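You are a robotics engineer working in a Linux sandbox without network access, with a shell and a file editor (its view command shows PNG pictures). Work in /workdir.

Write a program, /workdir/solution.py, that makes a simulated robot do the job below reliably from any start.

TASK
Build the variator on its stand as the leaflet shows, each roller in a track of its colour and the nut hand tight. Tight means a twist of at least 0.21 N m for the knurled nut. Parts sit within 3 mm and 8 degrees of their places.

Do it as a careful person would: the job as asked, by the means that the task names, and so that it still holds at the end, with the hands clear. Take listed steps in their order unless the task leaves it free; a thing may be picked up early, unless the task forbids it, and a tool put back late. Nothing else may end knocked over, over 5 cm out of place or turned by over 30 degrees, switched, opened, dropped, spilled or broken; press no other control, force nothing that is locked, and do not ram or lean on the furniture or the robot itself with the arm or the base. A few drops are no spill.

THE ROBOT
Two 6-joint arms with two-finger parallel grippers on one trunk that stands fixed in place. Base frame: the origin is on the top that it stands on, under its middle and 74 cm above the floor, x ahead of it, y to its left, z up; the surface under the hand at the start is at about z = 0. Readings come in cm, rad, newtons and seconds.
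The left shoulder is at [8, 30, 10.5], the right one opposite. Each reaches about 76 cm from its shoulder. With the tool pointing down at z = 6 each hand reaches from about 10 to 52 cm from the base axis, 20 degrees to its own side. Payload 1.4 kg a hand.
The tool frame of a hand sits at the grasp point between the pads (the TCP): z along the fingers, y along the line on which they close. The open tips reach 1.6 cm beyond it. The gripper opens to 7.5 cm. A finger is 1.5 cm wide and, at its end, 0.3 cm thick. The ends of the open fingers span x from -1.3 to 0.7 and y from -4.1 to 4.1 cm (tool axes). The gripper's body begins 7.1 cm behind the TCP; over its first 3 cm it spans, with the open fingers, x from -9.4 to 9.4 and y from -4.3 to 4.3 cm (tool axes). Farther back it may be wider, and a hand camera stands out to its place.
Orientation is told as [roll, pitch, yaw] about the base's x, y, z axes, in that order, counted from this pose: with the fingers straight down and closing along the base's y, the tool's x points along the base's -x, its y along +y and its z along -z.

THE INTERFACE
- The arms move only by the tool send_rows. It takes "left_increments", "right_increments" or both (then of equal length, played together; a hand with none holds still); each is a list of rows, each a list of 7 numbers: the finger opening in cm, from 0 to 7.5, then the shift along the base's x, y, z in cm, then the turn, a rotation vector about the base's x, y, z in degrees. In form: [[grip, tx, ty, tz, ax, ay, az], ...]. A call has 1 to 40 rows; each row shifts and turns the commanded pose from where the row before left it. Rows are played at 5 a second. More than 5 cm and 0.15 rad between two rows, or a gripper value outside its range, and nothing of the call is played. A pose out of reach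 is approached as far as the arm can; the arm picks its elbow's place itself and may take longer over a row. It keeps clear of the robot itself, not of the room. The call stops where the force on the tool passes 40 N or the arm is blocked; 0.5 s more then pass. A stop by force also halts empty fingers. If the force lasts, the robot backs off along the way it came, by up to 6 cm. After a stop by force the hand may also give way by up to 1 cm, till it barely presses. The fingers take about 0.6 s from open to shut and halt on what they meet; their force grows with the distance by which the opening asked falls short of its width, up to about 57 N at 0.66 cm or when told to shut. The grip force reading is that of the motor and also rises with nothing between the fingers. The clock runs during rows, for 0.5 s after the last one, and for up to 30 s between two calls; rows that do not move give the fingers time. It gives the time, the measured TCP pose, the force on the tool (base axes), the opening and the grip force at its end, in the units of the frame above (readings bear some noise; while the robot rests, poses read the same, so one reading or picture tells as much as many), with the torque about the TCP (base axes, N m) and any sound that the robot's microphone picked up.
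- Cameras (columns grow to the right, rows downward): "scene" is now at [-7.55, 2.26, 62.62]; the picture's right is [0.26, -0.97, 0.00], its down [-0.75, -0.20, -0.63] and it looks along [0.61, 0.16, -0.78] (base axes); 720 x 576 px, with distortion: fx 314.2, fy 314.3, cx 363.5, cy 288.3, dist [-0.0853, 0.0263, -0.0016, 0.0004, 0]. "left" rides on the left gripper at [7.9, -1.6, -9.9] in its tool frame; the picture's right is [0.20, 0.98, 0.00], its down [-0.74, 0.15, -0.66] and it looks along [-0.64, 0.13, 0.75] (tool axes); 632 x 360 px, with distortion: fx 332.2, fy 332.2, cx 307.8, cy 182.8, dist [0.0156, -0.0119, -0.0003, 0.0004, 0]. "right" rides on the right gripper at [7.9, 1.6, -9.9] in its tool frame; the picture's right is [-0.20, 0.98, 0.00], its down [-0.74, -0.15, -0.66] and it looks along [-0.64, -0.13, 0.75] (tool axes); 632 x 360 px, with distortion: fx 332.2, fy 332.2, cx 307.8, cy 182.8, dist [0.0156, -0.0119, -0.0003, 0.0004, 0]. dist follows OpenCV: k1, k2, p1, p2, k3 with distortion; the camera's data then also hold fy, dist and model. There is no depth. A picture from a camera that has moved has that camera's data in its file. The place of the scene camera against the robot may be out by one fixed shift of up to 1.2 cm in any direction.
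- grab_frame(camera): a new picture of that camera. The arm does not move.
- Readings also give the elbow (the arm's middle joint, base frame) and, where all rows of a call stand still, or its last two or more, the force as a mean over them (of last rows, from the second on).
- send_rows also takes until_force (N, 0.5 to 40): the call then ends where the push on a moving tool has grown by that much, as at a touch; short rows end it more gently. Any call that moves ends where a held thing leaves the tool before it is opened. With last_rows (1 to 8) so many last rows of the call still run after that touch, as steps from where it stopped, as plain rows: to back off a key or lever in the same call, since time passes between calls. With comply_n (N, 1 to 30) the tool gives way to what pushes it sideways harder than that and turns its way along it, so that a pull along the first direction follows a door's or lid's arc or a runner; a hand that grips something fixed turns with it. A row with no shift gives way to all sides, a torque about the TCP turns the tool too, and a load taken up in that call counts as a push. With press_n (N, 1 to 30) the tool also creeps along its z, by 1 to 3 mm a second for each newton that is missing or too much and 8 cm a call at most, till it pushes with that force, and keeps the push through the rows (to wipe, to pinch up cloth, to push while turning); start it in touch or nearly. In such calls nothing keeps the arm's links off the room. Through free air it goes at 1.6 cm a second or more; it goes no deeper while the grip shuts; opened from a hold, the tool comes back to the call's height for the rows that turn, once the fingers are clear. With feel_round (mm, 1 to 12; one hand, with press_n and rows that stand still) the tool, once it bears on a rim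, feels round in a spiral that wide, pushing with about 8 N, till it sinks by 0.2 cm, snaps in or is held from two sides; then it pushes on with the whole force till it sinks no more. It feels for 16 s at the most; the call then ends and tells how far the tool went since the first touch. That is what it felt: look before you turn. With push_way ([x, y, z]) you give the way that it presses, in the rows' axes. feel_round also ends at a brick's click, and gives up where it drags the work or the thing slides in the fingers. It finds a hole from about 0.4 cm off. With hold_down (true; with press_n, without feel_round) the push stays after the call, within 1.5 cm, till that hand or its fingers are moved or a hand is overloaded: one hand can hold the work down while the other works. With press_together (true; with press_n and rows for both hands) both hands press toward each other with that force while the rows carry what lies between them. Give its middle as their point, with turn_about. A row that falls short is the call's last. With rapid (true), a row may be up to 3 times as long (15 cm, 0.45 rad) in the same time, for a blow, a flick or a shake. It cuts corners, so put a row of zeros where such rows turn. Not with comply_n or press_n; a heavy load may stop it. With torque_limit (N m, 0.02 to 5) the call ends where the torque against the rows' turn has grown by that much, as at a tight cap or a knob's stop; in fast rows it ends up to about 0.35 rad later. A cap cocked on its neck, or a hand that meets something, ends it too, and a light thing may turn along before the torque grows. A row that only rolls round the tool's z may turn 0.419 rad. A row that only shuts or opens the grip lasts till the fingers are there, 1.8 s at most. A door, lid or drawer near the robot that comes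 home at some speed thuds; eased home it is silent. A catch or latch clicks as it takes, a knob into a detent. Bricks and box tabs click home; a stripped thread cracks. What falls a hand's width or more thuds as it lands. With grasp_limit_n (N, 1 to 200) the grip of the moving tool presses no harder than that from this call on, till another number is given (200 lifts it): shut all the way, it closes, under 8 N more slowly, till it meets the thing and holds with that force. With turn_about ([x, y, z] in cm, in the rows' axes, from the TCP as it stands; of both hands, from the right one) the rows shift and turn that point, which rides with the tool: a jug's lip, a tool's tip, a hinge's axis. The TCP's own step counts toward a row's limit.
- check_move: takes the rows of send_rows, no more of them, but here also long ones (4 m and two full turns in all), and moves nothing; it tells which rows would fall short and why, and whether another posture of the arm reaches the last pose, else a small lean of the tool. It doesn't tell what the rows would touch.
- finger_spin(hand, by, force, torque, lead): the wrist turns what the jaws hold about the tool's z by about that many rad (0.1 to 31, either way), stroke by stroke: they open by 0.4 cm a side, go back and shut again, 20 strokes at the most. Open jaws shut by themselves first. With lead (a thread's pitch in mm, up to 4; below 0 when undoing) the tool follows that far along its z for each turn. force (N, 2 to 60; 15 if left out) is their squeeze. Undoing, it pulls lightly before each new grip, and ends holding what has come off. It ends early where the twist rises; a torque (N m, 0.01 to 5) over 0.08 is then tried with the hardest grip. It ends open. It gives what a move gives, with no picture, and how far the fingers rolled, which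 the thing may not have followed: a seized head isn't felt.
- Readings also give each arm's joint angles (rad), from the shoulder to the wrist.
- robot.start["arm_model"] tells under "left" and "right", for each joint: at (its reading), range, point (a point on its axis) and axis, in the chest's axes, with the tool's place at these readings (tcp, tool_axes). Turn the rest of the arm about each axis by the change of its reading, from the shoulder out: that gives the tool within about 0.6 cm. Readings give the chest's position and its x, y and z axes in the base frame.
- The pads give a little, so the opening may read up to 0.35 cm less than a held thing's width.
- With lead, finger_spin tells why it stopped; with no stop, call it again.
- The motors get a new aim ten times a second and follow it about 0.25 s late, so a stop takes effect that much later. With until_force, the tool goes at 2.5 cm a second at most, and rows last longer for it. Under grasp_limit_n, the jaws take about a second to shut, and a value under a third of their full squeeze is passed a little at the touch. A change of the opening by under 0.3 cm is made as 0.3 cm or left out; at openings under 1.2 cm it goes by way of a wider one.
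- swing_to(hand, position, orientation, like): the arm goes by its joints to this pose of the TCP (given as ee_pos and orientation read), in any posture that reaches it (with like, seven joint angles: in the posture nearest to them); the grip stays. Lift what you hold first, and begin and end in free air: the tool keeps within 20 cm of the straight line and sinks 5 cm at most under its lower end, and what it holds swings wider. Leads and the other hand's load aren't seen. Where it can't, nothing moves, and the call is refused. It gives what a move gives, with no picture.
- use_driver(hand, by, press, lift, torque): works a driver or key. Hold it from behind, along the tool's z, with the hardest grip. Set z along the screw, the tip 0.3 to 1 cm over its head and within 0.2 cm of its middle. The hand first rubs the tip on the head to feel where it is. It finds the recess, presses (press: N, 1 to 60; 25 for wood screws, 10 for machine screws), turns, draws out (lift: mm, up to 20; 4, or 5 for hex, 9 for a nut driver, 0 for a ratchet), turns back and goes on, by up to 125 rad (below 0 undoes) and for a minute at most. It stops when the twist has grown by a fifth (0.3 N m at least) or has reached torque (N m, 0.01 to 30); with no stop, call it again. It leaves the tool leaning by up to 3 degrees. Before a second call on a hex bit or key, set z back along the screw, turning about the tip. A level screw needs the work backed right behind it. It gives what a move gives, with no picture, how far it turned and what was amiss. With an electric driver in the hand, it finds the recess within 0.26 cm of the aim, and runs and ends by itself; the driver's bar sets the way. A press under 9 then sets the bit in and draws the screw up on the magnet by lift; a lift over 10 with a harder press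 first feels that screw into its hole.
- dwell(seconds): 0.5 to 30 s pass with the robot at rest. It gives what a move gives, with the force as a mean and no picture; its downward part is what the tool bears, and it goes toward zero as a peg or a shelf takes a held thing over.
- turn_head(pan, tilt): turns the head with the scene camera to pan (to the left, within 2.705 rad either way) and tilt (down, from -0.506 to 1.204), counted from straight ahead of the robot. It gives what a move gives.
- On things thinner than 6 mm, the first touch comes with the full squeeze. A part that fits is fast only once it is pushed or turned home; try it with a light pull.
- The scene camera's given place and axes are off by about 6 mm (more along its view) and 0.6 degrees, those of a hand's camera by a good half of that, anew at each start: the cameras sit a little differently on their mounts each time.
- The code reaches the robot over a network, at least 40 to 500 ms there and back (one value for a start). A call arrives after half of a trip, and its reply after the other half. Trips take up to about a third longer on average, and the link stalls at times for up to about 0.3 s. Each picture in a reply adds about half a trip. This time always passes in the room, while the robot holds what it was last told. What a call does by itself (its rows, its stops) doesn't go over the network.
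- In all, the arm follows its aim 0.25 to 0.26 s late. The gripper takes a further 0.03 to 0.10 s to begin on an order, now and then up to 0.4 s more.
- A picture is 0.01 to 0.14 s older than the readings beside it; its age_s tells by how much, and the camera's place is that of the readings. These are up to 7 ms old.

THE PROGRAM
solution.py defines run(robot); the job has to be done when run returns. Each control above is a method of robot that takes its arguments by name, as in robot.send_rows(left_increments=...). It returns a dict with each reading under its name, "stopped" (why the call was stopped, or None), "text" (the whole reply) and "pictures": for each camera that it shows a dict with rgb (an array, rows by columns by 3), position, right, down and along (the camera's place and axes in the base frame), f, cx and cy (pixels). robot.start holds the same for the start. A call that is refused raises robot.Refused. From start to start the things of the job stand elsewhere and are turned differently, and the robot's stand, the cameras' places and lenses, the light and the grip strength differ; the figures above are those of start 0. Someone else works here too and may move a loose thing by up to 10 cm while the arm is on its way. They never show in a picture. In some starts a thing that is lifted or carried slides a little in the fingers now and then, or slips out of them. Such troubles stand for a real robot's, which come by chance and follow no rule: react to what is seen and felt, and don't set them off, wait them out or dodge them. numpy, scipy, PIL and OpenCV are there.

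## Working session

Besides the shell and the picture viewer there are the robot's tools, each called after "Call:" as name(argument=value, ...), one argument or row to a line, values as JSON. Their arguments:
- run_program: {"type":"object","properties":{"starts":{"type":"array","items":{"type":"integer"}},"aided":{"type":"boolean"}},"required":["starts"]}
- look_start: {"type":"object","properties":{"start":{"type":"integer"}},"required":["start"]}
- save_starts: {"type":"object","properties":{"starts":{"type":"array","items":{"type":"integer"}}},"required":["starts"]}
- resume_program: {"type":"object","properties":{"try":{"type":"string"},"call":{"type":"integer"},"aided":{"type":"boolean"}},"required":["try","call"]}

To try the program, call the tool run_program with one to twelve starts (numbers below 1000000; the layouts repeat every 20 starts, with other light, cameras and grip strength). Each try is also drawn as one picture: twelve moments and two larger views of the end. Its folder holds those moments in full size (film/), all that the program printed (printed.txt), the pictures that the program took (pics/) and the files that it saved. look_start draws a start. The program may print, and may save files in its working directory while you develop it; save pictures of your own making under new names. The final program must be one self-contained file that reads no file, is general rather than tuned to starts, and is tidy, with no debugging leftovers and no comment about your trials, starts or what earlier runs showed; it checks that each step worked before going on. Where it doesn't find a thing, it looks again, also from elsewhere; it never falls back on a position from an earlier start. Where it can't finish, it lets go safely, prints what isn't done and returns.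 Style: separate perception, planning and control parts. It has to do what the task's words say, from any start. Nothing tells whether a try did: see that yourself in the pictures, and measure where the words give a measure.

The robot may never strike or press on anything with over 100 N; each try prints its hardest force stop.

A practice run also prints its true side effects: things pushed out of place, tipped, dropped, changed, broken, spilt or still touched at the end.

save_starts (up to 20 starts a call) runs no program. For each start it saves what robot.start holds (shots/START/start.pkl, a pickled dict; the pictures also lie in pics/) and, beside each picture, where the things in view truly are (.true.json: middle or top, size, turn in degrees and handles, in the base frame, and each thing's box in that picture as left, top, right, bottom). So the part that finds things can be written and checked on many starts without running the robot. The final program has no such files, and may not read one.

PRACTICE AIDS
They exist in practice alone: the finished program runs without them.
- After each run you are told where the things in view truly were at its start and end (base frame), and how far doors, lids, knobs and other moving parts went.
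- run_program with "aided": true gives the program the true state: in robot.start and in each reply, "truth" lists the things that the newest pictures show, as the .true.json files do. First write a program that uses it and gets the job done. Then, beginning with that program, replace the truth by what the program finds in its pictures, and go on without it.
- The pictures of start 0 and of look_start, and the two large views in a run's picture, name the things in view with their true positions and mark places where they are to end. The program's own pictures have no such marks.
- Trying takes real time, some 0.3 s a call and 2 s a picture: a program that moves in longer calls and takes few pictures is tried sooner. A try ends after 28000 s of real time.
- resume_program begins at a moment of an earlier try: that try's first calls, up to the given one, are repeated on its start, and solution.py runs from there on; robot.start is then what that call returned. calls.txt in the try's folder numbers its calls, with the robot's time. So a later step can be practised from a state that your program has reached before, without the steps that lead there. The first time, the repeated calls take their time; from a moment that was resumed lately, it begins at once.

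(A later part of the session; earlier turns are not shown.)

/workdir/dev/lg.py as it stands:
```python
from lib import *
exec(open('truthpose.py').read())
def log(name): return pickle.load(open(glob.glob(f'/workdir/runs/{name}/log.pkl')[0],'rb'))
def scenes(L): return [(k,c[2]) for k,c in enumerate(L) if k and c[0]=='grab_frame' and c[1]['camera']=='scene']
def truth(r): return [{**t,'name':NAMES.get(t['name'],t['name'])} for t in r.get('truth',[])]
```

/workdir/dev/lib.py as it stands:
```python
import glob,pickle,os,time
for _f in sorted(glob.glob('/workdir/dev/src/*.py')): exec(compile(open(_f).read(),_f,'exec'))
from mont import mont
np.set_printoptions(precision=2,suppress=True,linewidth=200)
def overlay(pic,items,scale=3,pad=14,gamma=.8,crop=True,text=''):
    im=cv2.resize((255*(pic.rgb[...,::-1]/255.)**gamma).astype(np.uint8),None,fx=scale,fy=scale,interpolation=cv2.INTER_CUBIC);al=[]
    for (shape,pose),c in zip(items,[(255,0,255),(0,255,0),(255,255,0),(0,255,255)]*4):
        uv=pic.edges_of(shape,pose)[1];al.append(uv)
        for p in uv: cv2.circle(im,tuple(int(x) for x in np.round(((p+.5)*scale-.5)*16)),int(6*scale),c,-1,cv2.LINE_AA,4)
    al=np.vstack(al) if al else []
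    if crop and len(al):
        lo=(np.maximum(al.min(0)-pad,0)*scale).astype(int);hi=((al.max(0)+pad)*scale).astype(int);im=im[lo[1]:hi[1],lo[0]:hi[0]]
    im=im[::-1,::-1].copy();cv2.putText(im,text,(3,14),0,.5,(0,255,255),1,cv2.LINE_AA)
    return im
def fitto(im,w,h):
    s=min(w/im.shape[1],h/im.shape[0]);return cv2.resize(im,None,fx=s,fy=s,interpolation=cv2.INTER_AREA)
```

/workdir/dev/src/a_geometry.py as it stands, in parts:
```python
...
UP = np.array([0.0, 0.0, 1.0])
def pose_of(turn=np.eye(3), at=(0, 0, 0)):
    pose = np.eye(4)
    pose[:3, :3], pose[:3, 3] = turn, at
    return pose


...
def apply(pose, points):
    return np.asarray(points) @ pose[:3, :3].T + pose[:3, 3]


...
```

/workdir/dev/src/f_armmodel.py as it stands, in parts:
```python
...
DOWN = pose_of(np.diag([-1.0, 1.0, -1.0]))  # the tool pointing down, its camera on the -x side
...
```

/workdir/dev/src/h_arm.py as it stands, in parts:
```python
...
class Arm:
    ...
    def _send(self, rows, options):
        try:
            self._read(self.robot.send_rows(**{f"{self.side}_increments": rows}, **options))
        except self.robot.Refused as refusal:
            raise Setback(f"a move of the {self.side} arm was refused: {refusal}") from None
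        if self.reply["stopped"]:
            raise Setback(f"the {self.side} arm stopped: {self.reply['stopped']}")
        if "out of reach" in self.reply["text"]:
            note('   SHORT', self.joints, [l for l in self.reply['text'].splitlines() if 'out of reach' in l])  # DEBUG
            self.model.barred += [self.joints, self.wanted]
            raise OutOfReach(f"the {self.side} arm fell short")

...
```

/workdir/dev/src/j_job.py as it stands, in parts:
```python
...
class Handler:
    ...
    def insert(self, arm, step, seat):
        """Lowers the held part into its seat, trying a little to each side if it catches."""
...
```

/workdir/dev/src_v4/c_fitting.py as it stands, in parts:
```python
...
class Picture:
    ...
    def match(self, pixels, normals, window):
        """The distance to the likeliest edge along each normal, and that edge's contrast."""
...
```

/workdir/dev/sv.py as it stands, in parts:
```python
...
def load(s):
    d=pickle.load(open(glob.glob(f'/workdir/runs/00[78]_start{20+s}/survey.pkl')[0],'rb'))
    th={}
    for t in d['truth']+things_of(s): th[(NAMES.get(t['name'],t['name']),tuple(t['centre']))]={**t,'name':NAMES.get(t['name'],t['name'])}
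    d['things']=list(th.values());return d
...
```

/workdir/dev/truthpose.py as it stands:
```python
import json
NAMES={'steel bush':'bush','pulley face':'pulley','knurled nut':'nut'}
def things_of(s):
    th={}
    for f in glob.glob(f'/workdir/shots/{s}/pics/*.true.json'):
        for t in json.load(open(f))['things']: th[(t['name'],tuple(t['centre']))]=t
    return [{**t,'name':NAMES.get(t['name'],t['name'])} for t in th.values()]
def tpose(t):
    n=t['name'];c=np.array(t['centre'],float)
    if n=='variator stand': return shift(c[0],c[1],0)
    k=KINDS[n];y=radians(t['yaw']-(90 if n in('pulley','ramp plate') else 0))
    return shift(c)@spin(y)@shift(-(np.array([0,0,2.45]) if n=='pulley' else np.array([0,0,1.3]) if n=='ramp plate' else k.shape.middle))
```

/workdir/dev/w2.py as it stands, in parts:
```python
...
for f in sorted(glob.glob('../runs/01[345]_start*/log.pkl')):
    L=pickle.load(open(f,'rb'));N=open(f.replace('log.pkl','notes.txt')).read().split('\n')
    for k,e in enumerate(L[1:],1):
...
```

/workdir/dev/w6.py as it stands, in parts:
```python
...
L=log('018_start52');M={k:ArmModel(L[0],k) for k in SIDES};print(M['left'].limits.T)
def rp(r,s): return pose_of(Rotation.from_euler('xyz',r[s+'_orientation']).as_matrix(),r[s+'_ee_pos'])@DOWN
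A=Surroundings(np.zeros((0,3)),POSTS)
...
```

```bash
cd /workdir/dev; cat > w9.py <<'E'
from lg import *
import re
def rp(r,s): return pose_of(Rotation.from_euler('xyz',r[s+'_orientation']).as_matrix(),r[s+'_ee_pos'])@DOWN
for f in sorted(glob.glob('../runs/01[589]_start*/notes.txt')):
    L=pickle.load(open(f.replace('notes.txt','log.pkl'),'rb'));kind='';prev=None
    for l in open(f):
        if '] plan ' in l: kind=' '.join(l.split()[2:4]).replace(' left','').replace(' right','');prev=None
        m=re.match(r'\[(\d+)\]\s+held fits (\S+) (\S+) \[(.*?)\] \[(.*?)\]',l)
        if m:
            k=int(m[1]);a,b=float(m[2]),float(m[3]);s=np.array(m[4].split(),float);t=np.array(m[5].split(),float)
            w=t if b>1.2*a+.02 else s;side=L[k][1]['camera'];T=rp(L[k-1][2],side)
            def inhand(k):
                j=k if L[k][0]=='send_rows' else k-1;T=rp(L[j][2],side)
                C=[apply(inv(T),x['centre']) for x in truth(L[k][2]) if x['name']==kind]
                return min(C,key=norm) if C else np.full(3,np.nan)
            c=inhand(k)
            if prev is None: prev=inhand(k-2)
            d=c-prev;prev=c
            if '19_start51' in f and k>130: break
            if norm(w[:3])>.25 or norm(d)>.45: print(f[8:19],k,kind[:5],a,b,'SLID' if w is t else '    ',w[[0,2,4]],'true',d,'grav',(T[:3,:3].T@-UP)[[0]])
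E
python w9.py; python - <<'E'
import sys;sys.path.insert(0,'/workdir/dev')
from lg import *
L=log('019_start57');last=None
for k in range(181,200):
    T=[t['centre'] for t in truth(L[k][2]) if t['name']=='red roller']
    if T!=last: print(k,L[k][0],L[k][2].get('time'),T)
    last=T
E
```

```text
015_start20 49 bush 0.42 0.5      [-0.02  0.03  0.09] true [ 0.58  0.53 -0.05] grav [0.26]
015_start20 106 pulle 0.57 0.57      [-0.01  0.01  0.06] true [ 0.37  0.19 -0.17] grav [0.39]
015_start20 128 pulle 0.58 0.58      [-0.    0.01  0.11] true [ 0.34  0.41 -0.06] grav [0.27]
015_start20 161 red r 0.57 0.6      [-0.05  0.1   0.  ] true [0.55 0.07 0.58] grav [0.4]
015_start20 192 red r 0.48 0.49      [-0.    0.01  0.  ] true [ 0.18 -0.03  0.55] grav [0.26]
015_start20 225 red r 0.52 0.51      [ 0.03 -0.04  0.05] true [ 0.23 -0.45 -0.31] grav [0.28]
015_start20 254 blue  0.51 0.51      [ 0.04 -0.06  0.05] true [ 0.18 -0.03  0.49] grav [0.38]
015_start20 286 blue  0.53 0.52      [0.   0.01 0.01] true [0.46 0.14 0.44] grav [0.28]
015_start20 316 blue  0.5 0.51      [-0.02  0.02 -0.03] true [ 0.25 -0.38 -0.38] grav [0.28]
015_start20 348 ramp  0.59 0.59      [-0.   -0.01 -0.24] true [ 0.92  0.68 -0.21] grav [0.15]
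015_start20 383 slide 0.56 0.56      [ 0.01 -0.    0.77] true [ 0.39 -0.49 -0.36] grav [0.18]
015_start20 454 slide 0.52 0.53      [ 0.01 -0.01  0.51] true [-0.34 -0.67 -0.36] grav [0.3]
015_start20 492 nut 0.48 0.47      [ 0.03 -0.07 -0.66] true [-0.73 -0.15 -0.49] grav [0.26]
015_start22 120 red r 0.53 0.52      [-0.    0.01  0.09] true [ 0.29 -0.52  0.4 ] grav [0.41]
015_start22 162 red r 0.53 0.53      [-0.01  0.01  0.06] true [ 1.   -0.24  0.22] grav [0.31]
015_start22 192 red r 0.61 0.6      [ 0.02 -0.05  0.03] true [ 0.98  1.36 -0.13] grav [0.38]
015_start22 225 blue  0.61 0.56      [-0.02  0.03  0.01] true [1.21 0.09 0.34] grav [0.31]
015_start22 258 blue  0.52 0.52      [-0.    0.    0.01] true [ 0.19 -0.81  0.49] grav [0.3]
015_start22 320 ramp  0.62 0.62      [ 0.01 -0.01  0.12] true [-0.13 -0.51  0.11] grav [0.23]
015_start22 350 slide 0.61 0.61      [-0.02  0.04  0.61] true [ 0.45 -0.58  0.45] grav [0.32]
015_start22 395 slide 0.59 0.59      [ 0.02 -0.04  0.12] true [ 0.84  0.14 -0.39] grav [0.27]
015_start22 428 slide 0.59 0.6      [-0.    0.    0.95] true [ 0.28 -0.52 -0.28] grav [0.14]
015_start22 460 nut 0.53 0.57      [-0.02  0.02  0.14] true [ 1.15 -0.02  0.16] grav [0.31]
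015_start23 110 red r 0.57 0.57      [-0.01  0.03  0.01] true [0.32 0.14 0.33] grav [0.4]
015_start23 143 red r 0.55 0.56      [ 0.01 -0.01  0.02] true [0.01 0.12 0.45] grav [0.26]
015_start23 183 red r 0.36 0.53 SLID [ 0.15  0.24 -0.  ] true [ 0.08 -0.08 -0.04] grav [0.01]
015_start23 279 blue  0.53 0.52      [ 0.    0.03 -0.  ] true [-0.26  0.17  0.48] grav [-0.02]
015_start23 313 ramp  0.64 0.64      [ 0.02 -0.02 -0.05] true [-0.79 -0.24 -0.03] grav [0.13]
015_start23 573 slide 0.55 0.56      [-0.02  0.05 -0.51] true [-0.22 -0.58 -0.29] grav [0.34]
015_start23 895 slide 0.58 0.59      [-0.01  0.03  0.29] true [-0.38 -0.34 -0.16] grav [0.29]
015_start23 928 slide 0.53 0.53      [0.   0.03 1.68] true [-0.61  0.24 -0.18] grav [0.38]
015_start23 983 nut 0.51 0.52      [ 0.03 -0.08 -0.69] true [-0.33 -0.3  -0.52] grav [0.25]
015_start24 48 bush 0.57 0.57      [-0.04  0.04 -0.06] true [-0.32 -1.04  0.01] grav [0.17]
015_start24 82 pulle 0.6 0.59      [-0.01  0.02 -0.03] true [-0.6  -0.33  0.37] grav [0.2]
015_start24 116 red r 0.6 0.61      [-0.02  0.03  0.  ] true [-0.05 -1.33  0.13] grav [0.42]
015_start24 146 red r 0.56 0.5      [ 0.01 -0.01 -0.04] true [ 1.68  0.38 -0.36] grav [0.33]
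015_start24 190 red r 0.64 0.65      [-0.07  0.11  0.02] true [ 1.67  1.66 -0.03] grav [0.16]
015_start24 223 blue  0.61 0.62      [ 0.01 -0.01  0.02] true [ 1.62 -0.24 -0.3 ] grav [0.33]
015_start24 255 blue  0.53 0.55      [ 0.05 -0.06 -0.06] true [ 0.24 -0.73  0.05] grav [0.3]
015_start24 288 blue  0.61 0.62      [-0.01  0.03  0.01] true [-1.5  -0.14  0.42] grav [0.14]
015_start24 319 ramp  0.63 0.63      [ 0.02 -0.04  0.02] true [-1.7  -1.19  0.15] grav [0.09]
015_start24 347 slide 0.57 0.58      [-0.02  0.05 -0.19] true [ 0.71 -1.68 -0.09] grav [0.35]
015_start24 389 slide 0.42 0.43      [-0.02  0.04  0.38] true [ 2.12  0.48 -0.37] grav [0.2]
015_start24 429 slide 0.61 0.61      [-0.01  0.04  0.7 ] true [0.77 2.36 0.39] grav [0.]
015_start24 474 nut 0.51 0.53      [-0.03 -0.   -0.7 ] true [ 1.1   0.51 -0.57] grav [0.17]
015_start25 85 bush 0.55 0.55      [-0.07  0.1   0.28] true [ 0.39 -0.29  0.01] grav [0.15]
015_start25 151 red r 0.59 0.6      [0.01 0.   0.02] true [-0.04 -0.47  0.53] grav [0.3]
015_start25 194 red r 0.53 0.55      [ 0.    0.01 -0.  ] true [-0.2  -0.07  0.47] grav [0.24]
015_start25 225 red r 0.38 0.55 SLID [-0.51  0.67  0.01] true [-0.02 -0.16 -0.16] grav [0.38]
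015_start25 271 blue  0.57 0.57      [0.   0.   0.01] true [-0.14  0.07  0.45] grav [0.25]
015_start25 302 blue  0.47 0.43      [-0.04  0.05  0.  ] true [-0.03 -0.28  0.4 ] grav [0.28]
015_start25 333 blue  0.56 0.56      [-0.01  0.01 -0.01] true [ 0.11 -0.41  0.4 ] grav [0.18]
015_start25 364 ramp  0.61 0.61      [ 0.01  0.01 -0.14] true [ 0.73 -0.5  -0.06] grav [0.25]
015_start25 409 slide 0.5 0.53      [-0.11  0.22  1.11] true [ 0.28  0.61 -0.65] grav [0.6]
015_start25 461 slide 0.55 0.55      [-0.    0.02  1.44] true [ 0.38 -0.03 -0.35] grav [0.26]
015_start25 517 slide 0.46 0.49      [-0.05  0.03 -1.59] true [-0.73 -0.83 -0.16] grav [0.23]
015_start25 544 nut 0.5 0.54      [-0.05  0.04 -0.94] true [ 0.01  0.22 -0.52] grav [0.28]
015_start26 48 bush 0.57 0.57      [ 0.02 -0.02  0.02] true [0.61 1.21 0.01] grav [0.35]
015_start26 80 pulle 0.58 0.58      [-0.    0.01 -0.18] true [ 0.57  0.92 -0.02] grav [0.35]
015_start26 112 red r 0.53 0.52      [-0.    0.05  0.  ] true [ 0.41 -0.26  0.17] grav [0.32]
015_start26 143 red r 0.51 0.5      [ 0.01 -0.01  0.03] true [1.06 0.53 0.04] grav [0.26]
015_start26 182 red r 0.56 0.56      [ 0.02 -0.04 -0.04] true [0.1  1.74 0.19] grav [0.18]
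015_start26 210 blue  0.53 0.53      [-0.01  0.02  0.  ] true [0.89 0.63 0.14] grav [0.26]
015_start26 238 blue  0.53 0.51      [ 0.   -0.01  0.01] true [ 0.61 -0.86  0.29] grav [0.33]
015_start26 272 blue  0.48 0.51      [ 0.06 -0.07 -0.01] true [ 1.06 -0.81 -0.61] grav [0.33]
015_start26 307 ramp  0.62 0.62      [ 0.01 -0.02 -0.4 ] true [ 1.03  2.58 -0.24] grav [0.22]
015_start26 380 slide 0.48 0.52      [-0.06  0.08  0.12] true [-0.42  0.64  0.04] grav [0.41]
015_start26 411 slide 0.41 0.43      [-0.01  0.07  1.95] true [1.28 0.6  0.12] grav [0.23]
015_start26 443 slide 0.6 0.6      [0.   0.   0.13] true [-0.31  1.55  1.03] grav [-0.07]
015_start26 478 nut 0.49 0.49      [ 0.06 -0.09 -1.13] true [-1.98 -0.18 -0.24] grav [0.34]
015_start27 49 bush 0.53 0.54      [-0.03  0.04  0.12] true [ 0.37 -0.69  0.04] grav [0.22]
015_start27 81 pulle 0.25 0.48 SLID [0.08 0.32 0.03] true [-0.34 -0.65  0.63] grav [0.22]
015_start27 111 red r 0.57 0.53      [ 0.    0.03 -0.  ] true [-0.04 -0.11  0.46] grav [0.39]
015_start27 174 red r 0.43 0.54 SLID [-0.21 -0.32  0.04] true [-0.05  0.    0.03] grav [0.58]
015_start27 176 red r 0.41 0.54 SLID [-0.21 -0.16  0.09] true [-0.65 -0.47 -0.21] grav [0.56]
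015_start27 237 blue  0.5 0.49      [-0.   -0.01  0.05] true [-0.13 -0.3   0.32] grav [0.27]
015_start27 299 ramp  0.62 0.63      [ 0.01 -0.02 -0.11] true [ 0.1  -0.89  0.15] grav [0.1]
015_start27 412 slide 0.61 0.61      [0.02 0.   1.15] true [0.32 0.2  0.5 ] grav [-0.19]
015_start27 446 nut 0.47 0.5      [ 0.02 -0.05 -1.14] true [ 0.23  0.13 -0.62] grav [0.2]
015_start29 113 red r 0.63 0.62      [-0.  0. -0.] true [ 1.05 -0.08 -0.38] grav [0.42]
015_start29 185 red r 0.47 0.47      [-0.03  0.04  0.03] true [-0.19 -1.36  0.13] grav [0.3]
015_start29 218 blue  0.55 0.54      [ 0.01 -0.01  0.02] true [ 0.35 -0.61  0.15] grav [0.41]
015_start29 249 blue  0.56 0.56      [-0.02  0.03 -0.  ] true [ 1.06  0.04 -0.27] grav [0.31]
015_start29 337 slide 0.59 0.59      [ 0.02 -0.01  0.21] true [ 0.97 -0.65 -0.13] grav [0.34]
015_start29 396 slide 0.56 0.59      [-0.01  0.03  0.67] true [-1.05 -1.28  0.6 ] grav [0.51]
015_start30 234 red r 0.57 0.58      [-0.03  0.08  0.02] true [-0.53  0.07  0.55] grav [0.36]
015_start30 267 red r 0.52 0.49      [ 0.02 -0.03  0.  ] true [0.   0.66 0.32] grav [0.22]
015_start30 342 blue  0.5 0.51      [-0.02  0.06 -0.01] true [-0.    0.4   0.27] grav [0.33]
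015_start30 373 blue  0.51 0.51      [-0.01  0.01  0.  ] true [-0.47  0.26  0.43] grav [0.24]
015_start30 485 slide 0.57 0.58      [0.   0.05 1.52] true [-0.27  0.53  0.28] grav [0.22]
015_start30 515 slide 0.62 0.61      [ 0.01 -0.01  1.44] true [ 0.66 -0.08  0.05] grav [-0.2]
015_start30 720 nut 0.55 0.55      [ 0.    0.01 -0.46] true [-0.26  0.55  0.35] grav [0.23]
015_start31 146 red r 0.5 0.49      [ 0.04 -0.01 -0.01] true [-0.02  0.42  0.2 ] grav [0.22]
015_start31 292 ramp  0.67 0.67      [ 0.01 -0.02 -0.  ] true [0.38 1.5  0.46] grav [0.2]
015_start31 386 slide 0.56 0.57      [-0.02  0.07  1.5 ] true [-0.29  0.26  0.37] grav [0.11]
015_start31 413 nut 0.53 0.57      [-0.04  0.04  0.71] true [-0.46  0.23  0.11] grav [0.16]
015_start32 48 bush 0.56 0.56      [ 0.02 -0.03 -0.19] true [-0.73 -0.45  0.17] grav [0.2]
015_start32 81 pulle 0.63 0.62      [ 0.01 -0.01  0.09] true [-0.52 -0.72  0.13] grav [0.2]
015_start32 114 red r 0.57 0.5      [-0.04  0.07  0.06] true [-0.06  0.45  0.28] grav [0.25]
015_start32 147 red r 0.54 0.53      [ 0.01 -0.01  0.13] true [0.44 0.16 0.22] grav [0.27]
015_start32 242 blue  0.52 0.53      [ 0.02 -0.03 -0.01] true [-0.15  0.61  0.29] grav [0.22]
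015_start32 272 blue  0.57 0.56      [-0.   -0.    0.04] true [-0.55  0.33  0.44] grav [0.2]
015_start32 304 ramp  0.63 0.63      [0.01 0.01 0.15] true [ 0.17 -0.73  0.05] grav [0.2]
015_start34 112 red r 0.65 0.66      [-0.01  0.   -0.09] true [0.25 0.63 0.  ] grav [0.33]
015_start34 142 red r 0.54 0.52      [-0.03  0.05  0.02] true [-0.55  0.29  0.2 ] grav [0.33]
015_start34 175 red r 0.58 0.58      [-0.02  0.02 -0.01] true [-0.69 -0.14  0.38] grav [0.25]
015_start34 203 blue  0.61 0.58      [-0.04  0.05  0.12] true [-0.63  0.33  0.32] grav [0.22]
015_start34 234 blue  0.58 0.61      [ 0.04 -0.04 -0.09] true [0.22 0.83 0.07] grav [0.22]
015_start34 260 blue  0.58 0.58      [-0.01  0.05 -0.02] true [ 0.7   0.5  -0.04] grav [0.26]
015_start34 321 slide 0.61 0.61      [-0.01  0.06  1.38] true [ 0.25  0.45 -0.06] grav [0.21]
015_start34 350 slide 0.58 0.58      [-0.03  0.03 -0.17] true [ 0.83  0.8  -0.05] grav [0.13]
015_start34 375 slide 0.55 0.55      [-0.03  0.03  0.21] true [-0.56  0.27 -0.25] grav [-0.2]
015_start34 403 nut 0.55 0.54      [-0.   -0.    0.09] true [-0.31  0.93  0.11] grav [0.13]
018_start43 116 red r 0.56 0.57      [-0.03  0.05  0.04] true [0.44 0.15 0.48] grav [0.33]
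018_start43 147 red r 0.46 0.45      [ 0.01 -0.02  0.15] true [-0.01  0.13  0.51] grav [0.16]
018_start43 209 blue  0.53 0.52      [ 0.03 -0.04  0.1 ] true [0.06 0.07 0.47] grav [0.29]
018_start43 240 blue  0.48 0.49      [-0.01  0.02  0.04] true [0.33 0.11 0.36] grav [0.28]
018_start43 312 ramp  0.58 0.58      [0.01 0.   0.21] true [-0.55 -0.13  0.01] grav [0.15]
018_start43 374 slide 0.6 0.62      [ 0.03 -0.02  1.03] true [-0.15 -0.46 -0.32] grav [0.17]
018_start43 407 slide 0.52 0.52      [-0.02  0.06  0.2 ] true [-0.13 -0.67 -0.51] grav [0.41]
018_start43 444 nut 0.54 0.55      [ 0.06 -0.07 -0.42] true [-0.08 -0.36 -0.4 ] grav [0.16]
018_start52 48 bush 0.55 0.55      [-0.01  0.01  0.03] true [-0.75 -0.33  0.19] grav [0.27]
018_start52 78 pulle 0.62 0.62      [ 0.01 -0.01 -0.01] true [-0.45 -0.75  0.2 ] grav [0.2]
018_start52 107 red r 0.58 0.58      [-0.03  0.06  0.03] true [0.03 0.56 0.22] grav [0.24]
018_start52 138 red r 0.54 0.54      [-0.    0.01  0.09] true [0.46 0.31 0.21] grav [0.28]
018_start52 170 red r 0.51 0.51      [-0.    0.01  0.05] true [ 0.18 -0.39  0.19] grav [0.31]
018_start52 241 blue  0.44 0.45      [-0.02  0.03  0.08] true [-0.05  0.45  0.21] grav [0.23]
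018_start52 274 blue  0.56 0.56      [ 0.02 -0.02  0.04] true [-0.33 -0.42 -0.2 ] grav [0.34]
018_start55 48 bush 0.62 0.62      [ 0.02 -0.01  0.26] true [-0.98 -0.48  0.43] grav [0.21]
018_start55 302 ramp  0.64 0.64      [ 0.01 -0.01 -0.12] true [-0.87 -0.45  0.41] grav [0.1]
018_start55 386 slide 0.61 0.61      [ 0.03 -0.03  1.58] true [ 1.11 -0.07 -1.27] grav [0.48]
018_start56 180 red r 0.58 0.57      [-0.02  0.02  0.03] true [-0.07 -0.46 -0.02] grav [0.18]
018_start56 423 slide 0.55 0.55      [-0.    0.01  0.42] true [ 0.26 -0.36 -0.05] grav [0.21]
018_start56 456 nut 0.57 0.58      [-0.01 -0.01  2.77] true [-0.54 -0.17  0.04] grav [0.16]
019_start41 133 red r 0.48 0.47      [ 0.03 -0.02  0.21] true [0.43 0.19 0.14] grav [0.39]
019_start41 187 red r 0.65 0.64      [-0.01 -0.    0.14] true [-0.37 -0.07  0.36] grav [0.22]
019_start41 272 blue  0.51 0.5      [ 0.07 -0.05 -0.01] true [ 0.58 -0.37  0.04] grav [0.18]
019_start41 348 slide 0.57 0.57      [-0.03  0.1   1.67] true [0.53 0.18 0.18] grav [0.26]
019_start41 408 slide 0.51 0.52      [-0.03  0.04 -0.15] true [-0.22 -0.47  0.28] grav [0.12]
019_start45 46 bush 0.58 0.58      [-0.03  0.07  0.39] true [ 0.31 -0.49 -0.03] grav [0.12]
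019_start45 172 red r 0.58 0.57      [-0.    0.    0.01] true [-0.18 -0.12  0.5 ] grav [0.25]
019_start45 203 red r 0.56 0.54      [-0.02  0.03 -0.  ] true [-0.05 -0.4   0.44] grav [0.28]
019_start45 300 blue  0.51 0.52      [ 0.02 -0.02 -0.  ] true [-0.06 -0.13  0.47] grav [0.25]
019_start45 331 blue  0.58 0.56      [-0.  0. -0.] true [-0.   -0.27  0.5 ] grav [0.31]
019_start45 370 ramp  0.55 0.61      [0.03 0.3  0.66] true [ 0.62 -0.3   0.37] grav [0.11]
019_start45 399 slide 0.53 0.55      [-0.04  0.06 -0.25] true [-0.04 -0.2   0.61] grav [0.28]
019_start45 443 slide 0.56 0.56      [-0.    0.01  0.66] true [ 0.04 -0.74 -0.25] grav [0.14]
019_start45 473 slide 0.62 0.62      [-0.    0.01  1.  ] true [0.05 0.37 0.44] grav [0.12]
019_start46 48 bush 0.59 0.58      [-0.01  0.03  0.27] true [1.03 0.87 0.02] grav [0.23]
019_start46 82 pulle 0.59 0.59      [-0.    0.01 -0.07] true [0.5  0.93 0.03] grav [0.35]
019_start46 84 pulle 0.59 0.59      [ 0.01 -0.01  0.04] true [-0.51  0.41  0.14] grav [0.34]
019_start46 114 red r 0.52 0.5      [-0.02  0.03  0.02] true [ 0.82 -0.06  0.1 ] grav [0.31]
019_start46 145 red r 0.51 0.51      [ 0.02 -0.03  0.07] true [0.7  1.07 0.08] grav [0.22]
019_start46 176 red r 0.49 0.45      [-0.02  0.03 -0.01] true [-0.19 -0.66  0.23] grav [0.34]
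019_start46 209 blue  0.53 0.53      [ 0.03 -0.05 -0.03] true [ 0.84 -0.05  0.11] grav [0.31]
019_start46 239 blue  0.53 0.55      [-0.01  0.    0.  ] true [0.84 0.97 0.11] grav [0.23]
019_start46 285 blue  0.55 0.55      [ 0.05 -0.06  0.04] true [-0.18 -0.73 -0.28] grav [0.31]
019_start46 322 ramp  0.65 0.66      [ 0.02 -0.02 -0.33] true [ 0.    2.21 -0.1 ] grav [0.07]
019_start46 395 slide 0.55 0.56      [-0.03  0.04  1.1 ] true [ 1.15 -1.32  0.22] grav [0.24]
019_start46 422 slide 0.51 0.53      [-0.06  0.09 -0.74] true [1.18 0.08 0.19] grav [0.32]
019_start46 475 slide 0.47 0.47      [-0.03  0.03  1.92] true [0.33 2.05 0.38] grav [0.02]
019_start46 512 nut 0.54 0.55      [-0.04  0.04 -0.06] true [ 0.95 -0.62  0.24] grav [0.26]
019_start47 50 bush 0.56 0.55      [-0.04  0.07  0.3 ] true [-0.25 -0.53  0.12] grav [0.21]
019_start47 81 pulle 0.61 0.61      [ 0.01 -0.   -0.04] true [-0.49 -0.45  0.18] grav [0.21]
019_start47 123 red r 0.58 0.55      [-0.01  0.03 -0.  ] true [-0.11 -0.25  0.42] grav [0.29]
019_start47 229 blue  0.55 0.53      [-0.    0.02  0.02] true [-0.03  0.04  0.49] grav [0.24]
019_start47 294 blue  0.52 0.51      [ 0.05 -0.04  0.01] true [-0.69 -0.27 -0.18] grav [0.34]
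019_start47 338 ramp  0.61 0.61      [ 0.01 -0.02 -0.22] true [ 0.05 -0.87  0.18] grav [0.09]
019_start47 464 slide 0.56 0.56      [-0.01  0.03  0.64] true [-1.24  0.06 -0.17] grav [0.24]
019_start48 267 blue  0.53 0.54      [ 0.02 -0.04  0.02] true [0.2  0.3  0.28] grav [0.13]
019_start48 309 ramp  0.64 0.64      [-0.    0.01 -0.25] true [ 0.59 -0.56  0.24] grav [0.15]
019_start48 342 slide 0.57 0.58      [-0.01  0.03 -0.57] true [-0.14 -0.62  0.  ] grav [-0.12]
019_start48 486 nut 0.57 0.58      [0.01 0.1  1.6 ] true [ 0.26  0.47 -0.02] grav [0.17]
019_start50 47 bush 0.47 0.59 SLID [-0.17  0.21  4.16] true [-0.02  0.01  0.05] grav [0.31]
019_start50 135 red r 0.57 0.59      [-0.04  0.06  0.  ] true [-0.49  0.11  0.59] grav [0.36]
019_start50 137 red r 0.27 0.41 SLID [-0.47  0.49  0.01] true [0.12 0.01 0.03] grav [0.36]
019_start50 177 red r 0.49 0.48      [-0.01  0.01 -0.02] true [0.09 0.73 0.25] grav [0.23]
019_start50 277 blue  0.49 0.49      [0.   0.03 0.03] true [0.2  0.66 0.27] grav [0.34]
019_start50 310 blue  0.43 0.44      [-0.02  0.03  0.03] true [-0.55 -0.04  0.39] grav [0.24]
019_start50 436 slide 0.51 0.55      [-0.03  0.09  2.37] true [-0.2   0.77  0.25] grav [0.22]
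019_start50 468 slide 0.53 0.54      [-0.02  0.03  2.05] true [-0.28 -0.47 -0.36] grav [-0.18]
019_start50 500 slide 0.44 0.47      [-0.04  0.06 -1.1 ] true [-0.46 -0.28  0.67] grav [0.42]
019_start50 558 nut 0.51 0.53      [ 0.02 -0.02  0.12] true [-0.51  0.34  0.37] grav [0.23]
019_start51 54 bush 0.42 0.48      [-0.   -0.02  0.46] true [ 1.54 -0.42 -0.08] grav [0.3]
019_start51 118 red r 0.41 0.58 SLID [-0.64  0.75 -0.17] true [ 0.03 -0.03 -0.04] grav [0.25]
019_start52 48 bush 0.56 0.56      [-0.01  0.01  0.03] true [-0.73 -0.42  0.21] grav [0.21]
019_start52 81 pulle 0.63 0.63      [ 0.01 -0.   -0.05] true [-0.39 -0.66  0.11] grav [0.21]
019_start52 114 red r 0.53 0.49      [-0.04  0.07  0.12] true [0.01 0.57 0.34] grav [0.24]
019_start52 116 red r 0.35 0.46 SLID [-0.69  0.61  0.16] true [ 0.04 -0.04 -0.07] grav [0.24]
019_start52 134 red r 0.38 0.51 SLID [ 0.43 -0.24  0.34] true [-0.16  0.08 -0.02] grav [0.24]
019_start52 177 red r 0.52 0.53      [0.02 0.01 0.04] true [0.53 0.21 0.16] grav [0.28]
019_start52 207 red r 0.37 0.5 SLID [-0.29  0.1   0.03] true [-0.04  0.03 -0.01] grav [0.26]
019_start52 209 red r 0.46 0.43      [ 0.   -0.    0.08] true [ 0.2  -0.47  0.16] grav [0.31]
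019_start52 277 blue  0.43 0.43      [-0.01  0.04  0.1 ] true [-0.01  0.44  0.24] grav [0.22]
019_start52 303 blue  0.53 0.55      [ 0.02 -0.01  0.06] true [-0.44  0.46  0.52] grav [0.1]
019_start52 348 ramp  0.64 0.64      [ 0.    0.01 -0.01] true [ 0.34 -0.85  0.2 ] grav [0.07]
019_start52 374 slide 0.35 0.54 SLID [-0.01  0.31  0.49] true [-0.01 -0.01  0.05] grav [-0.42]
019_start52 417 slide 0.55 0.56      [-0.03  0.07  0.95] true [-0.3  -0.34  0.09] grav [0.22]
019_start52 486 slide 0.62 0.61      [ 0.02 -0.01  1.3 ] true [ 0.97 -0.44 -0.08] grav [0.3]
019_start52 524 nut 0.51 0.49      [-0.02 -0.   -0.17] true [ 0.47 -0.36 -0.45] grav [0.25]
019_start53 80 pulle 0.58 0.58      [0.   0.   0.03] true [-0.15 -0.27  0.36] grav [0.26]
019_start53 124 red r 0.59 0.59      [-0.03  0.08  0.03] true [-0.42  0.22  0.47] grav [0.34]
019_start53 150 red r 0.47 0.47      [-0.01  0.04  0.08] true [0.09 0.91 0.15] grav [0.21]
019_start53 176 red r 0.53 0.52      [ 0.03 -0.01  0.08] true [0.68 0.56 0.05] grav [0.24]
019_start53 208 blue  0.56 0.54      [ 0.03 -0.03 -0.  ] true [0.06 0.69 0.14] grav [0.21]
019_start53 238 blue  0.45 0.44      [-0.    0.01  0.1 ] true [-0.46  0.06  0.27] grav [0.22]
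019_start53 269 blue  0.55 0.56      [-0.01  0.06  0.  ] true [-0.62 -0.15  0.32] grav [0.15]
019_start53 271 blue  0.41 0.52 SLID [-0.28  0.46  0.07] true [-0.22  0.01 -0.03] grav [0.15]
019_start53 360 slide 0.62 0.62      [-0.01  0.02  0.93] true [0.26 0.71 0.07] grav [0.11]
019_start53 435 slide 0.54 0.55      [-0.    0.05  1.21] true [-0.61  0.31  0.19] grav [0.26]
019_start53 470 nut 0.57 0.57      [-0.01  0.02 -0.47] true [-0.17  0.65  0.3 ] grav [0.21]
019_start57 128 red r 0.57 0.56      [-0.01  0.02 -0.  ] true [-0.   -0.23  0.48] grav [0.39]
019_start57 160 red r 0.45 0.46      [ 0.03 -0.02  0.01] true [-0.12 -0.01  0.49] grav [0.24]
019_start58 48 bush 0.62 0.62      [-0.06  0.09  0.17] true [ 0.64  0.53 -0.24] grav [0.3]
019_start58 81 pulle 0.65 0.65      [ 0.01 -0.01 -0.01] true [ 0.68  0.59 -0.2 ] grav [0.31]
019_start58 175 red r 0.33 0.62 SLID [-0.38 -0.18 -0.02] true [ 0.04 -0.08 -0.05] grav [0.51]
019_start58 277 blue  0.52 0.52      [-0.01  0.02  0.08] true [0.22 0.19 0.36] grav [0.25]
019_start58 320 ramp  0.63 0.63      [ 0.   -0.   -0.01] true [-0.78  1.89  0.06] grav [0.29]
019_start58 415 slide 0.63 0.64      [ 0.01 -0.01  0.24] true [-1.03  0.68  0.19] grav [0.34]
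019_start59 49 bush 0.43 0.44      [ 0.06 -0.09 -0.19] true [ 0.48 -0.21 -0.16] grav [0.29]
019_start59 75 pulle 0.52 0.52      [-0.02  0.03 -0.11] true [0.46 0.21 0.06] grav [0.31]
019_start59 183 red r 0.55 0.57      [-0.    0.01 -0.01] true [-0.14 -0.45  0.22] grav [0.17]
019_start59 310 ramp  0.49 0.51      [ 0.01  0.19 -0.36] true [0.45 1.35 0.18] grav [0.3]
181 grab_frame None [[26.3, 10.1, 5.2], [45.5, -16.0, 1.9], [23.8, 5.7, 5.2]]
188 send_rows 556.0 [[26.3, 10.1, 5.2], [45.3, -25.8, 1.9], [23.8, 5.7, 5.2]]
189 grab_frame None [[26.3, 10.1, 5.2], [45.6, -26.8, 1.9], [23.8, 5.7, 5.2]]
190 send_rows 561.9 [[26.3, 10.1, 5.2], [60.9, -53.7, 1.0], [23.8, 5.7, 5.2]]
```

```bash
cd /workdir/dev && wc -l src/*.py && cat src/d_sighting.py
```

```text
  111 src/a_geometry.py
  296 src/b_shapes.py
  188 src/c_fitting.py
   97 src/d_sighting.py
  109 src/e_survey.py
  110 src/f_armmodel.py
  394 src/g_planning.py
  158 src/h_arm.py
  279 src/i_cell.py
  305 src/j_job.py
 2047 total


# ======================================================================================
# Perception: what the hand cameras show
# ======================================================================================

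def sight_fingers(pictures, mount):
    """The camera's true pose in the tool frame, from the outlines of the fingers."""
    for picture in pictures:
        picture.pose = mount
    shifts = np.vstack([grid(1.0, 0.1, mount[:3, :2].T) + depth * mount[:3, 2] for depth in np.arange(-1.5, 1.6, 0.3)])
    fit = search(pictures, pictures[-1].gripper, [np.eye(4)], shifts, 0.1, spread(0.4, 0.4, 0.2, 0.2))[0]
    return inv(fit.pose) @ mount


def sight_stand(picture, expected, reach):
    """The bare stand in one picture, whose own pose may be off by up to `reach`."""
    guesses = [expected @ t for t in LEVEL + tilted([4], 6)]
    shifts = np.vstack([grid(reach, reach / 8) + height * UP for height in np.linspace(-reach, reach, 5) * 0.7])
    return search([picture], STAND, guesses, shifts, reach / 8, spread(3, 3, 6, 1), keep=4)[0]


def sight_again(picture, shape, expected, weights, reach=0.5, yaws=(0,)):
    """A thing that should be within `reach` of where it was seen before."""
    step = max(0.1, reach / 30)
    found = search([picture], shape, [expected @ spin(a) for a in yaws], grid(reach, step), step, weights, keep=2)[0]
    return max(found, refine([picture], shape, expected, weights), key=lambda fit: fit.score)


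def sight_assembly(picture, assembly, stand, reach, yaws=(0,)):
    """The assembly, which stands level on the mat near `stand`."""
    level = shift(*stand[:2, 3], 0) @ spin(heading(stand[:3, 0]))
    return sight_again(picture, assembly, level, spread(0.4, 0.2, 0.4, 3), reach, yaws)


def upright(kind, pose):
    """Of the poses that look the same, the one with z most nearly up."""
    if kind.shape in ROLLERS:
        return pose @ turn(0, np.arctan2(pose[2, 0], pose[2, 2]), 0)
    if kind.shape is BUSH and pose[2, 2] < 0:
        return pose @ shift(BUSH.middle) @ turn(pi, 0, 0) @ shift(-BUSH.middle)
    return pose


def sight_loose(picture, kind, place, reach, ray=None):
    """Fits, the best first, of a part that lies anyhow with its middle near `place`, or near `ray` through there."""
    shape = kind.shape
    guesses = [shift(place) @ attitude @ shift(-shape.middle) for attitude in kind.attitudes]
    step = 0.3 if shape.radius > 3 else 0.15
    shifts = grid(reach, step)
    if ray is not None:
        shifts = np.vstack([shifts + depth * ray for depth in np.arange(-2.4, 2.5, 0.4)])
    return search([picture], shape, guesses, shifts, step, spread(1.5, 0.8, 6, 15), keep=10)


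def sight_twice(first, second, kind, fits):
    """The part of which `first` gave these fits: where the two lines of sight meet, lying as suits both pictures."""
    shape, pictures = kind.shape, (first, second)
    place = apply(fits[0].pose, shape.middle)
    others = sight_loose(second, kind, place, 0.6, unit(place - first.pose[:3, 3]))
    places = [place, apply(others[0].pose, shape.middle)]
    pairs = [[sight_again(picture, shape, shift(at) @ pose_of(fit.pose[:3, :3]) @ shift(-shape.middle),
                          spread(0.4, 0.4, 3, 4), 0.4) for picture, at in zip(pictures, places)]
             for fit in fits[:3] + others[:3]]
    pair = max(pairs, key=lambda pair: pair[0].score + pair[1].score)
    places = [apply(fit.pose, shape.middle) for fit in pair]
    rays = [unit(at - picture.pose[:3, 3]) for picture, at in zip(pictures, places)]
    trusts = [np.eye(3) - 0.93 * np.outer(ray, ray) for ray in rays]
    place = np.linalg.solve(sum(trusts), sum(trust @ at for trust, at in zip(trusts, places)))
    half = step_between(pair[0].pose, pair[1].pose, shape.middle)[3:] / 2
    pose = upright(kind, moved(pair[0].pose, np.r_[place - places[0], half], shape.middle))
    flat = levelled(pose, shape.middle)
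    if norm(step_between(pose, flat)[3:]) * shape.radius < 0.13:
        pose = flat
    apart = abs(unit(np.cross(*rays)) @ (places[1] - places[0]))
    return Fit(pose, np.sqrt(pair[0].score * pair[1].score) * (apart < 0.9))


def sight_held(picture, shape, grip):
    """The pose in the tool frame of the part between the fingers; it may have slid or swung."""
    tool = picture.tool
    expected, axes = tool @ grip, tool[:3, :3]
    weights = spread_by_axis([0.2, 0.03, 0.15], [0.7, 5, 1], axes)
    stayed = refine([picture], shape, expected, weights)
    pads = apply(inv(grip), FINGERTIP - [0, 0, 0.4])
    swings = [0] if shape in ROLLERS else radians(range(-32, 33, 8))
    guesses = [moved(expected, np.r_[0, 0, 0, swing * axes[:, 1]], pads) for swing in swings]
    slid = search([picture], shape, guesses, grid(1.0, 0.1, axes.T[[0, 2]]), 0.1, weights, keep=4)[0]
    fit = slid if slid.score > 1.2 * stayed.score + 0.02 else stayed
    note('    held fits', stayed.score, slid.score, step_between(grip, inv(tool) @ stayed.pose, shape.middle) * DEG, step_between(grip, inv(tool) @ slid.pose, shape.middle) * DEG)  # DEBUG
    return Fit(inv(tool) @ fit.pose, fit.score)


def centred(held, planned, middle):
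    """Where a part that lay at `held` in the tool frame ends up once the fingers have shut on it."""
    step = step_between(planned, held, middle)
    return moved(planned, step * [1, 0, 1, 0, 1, 0], middle)
```

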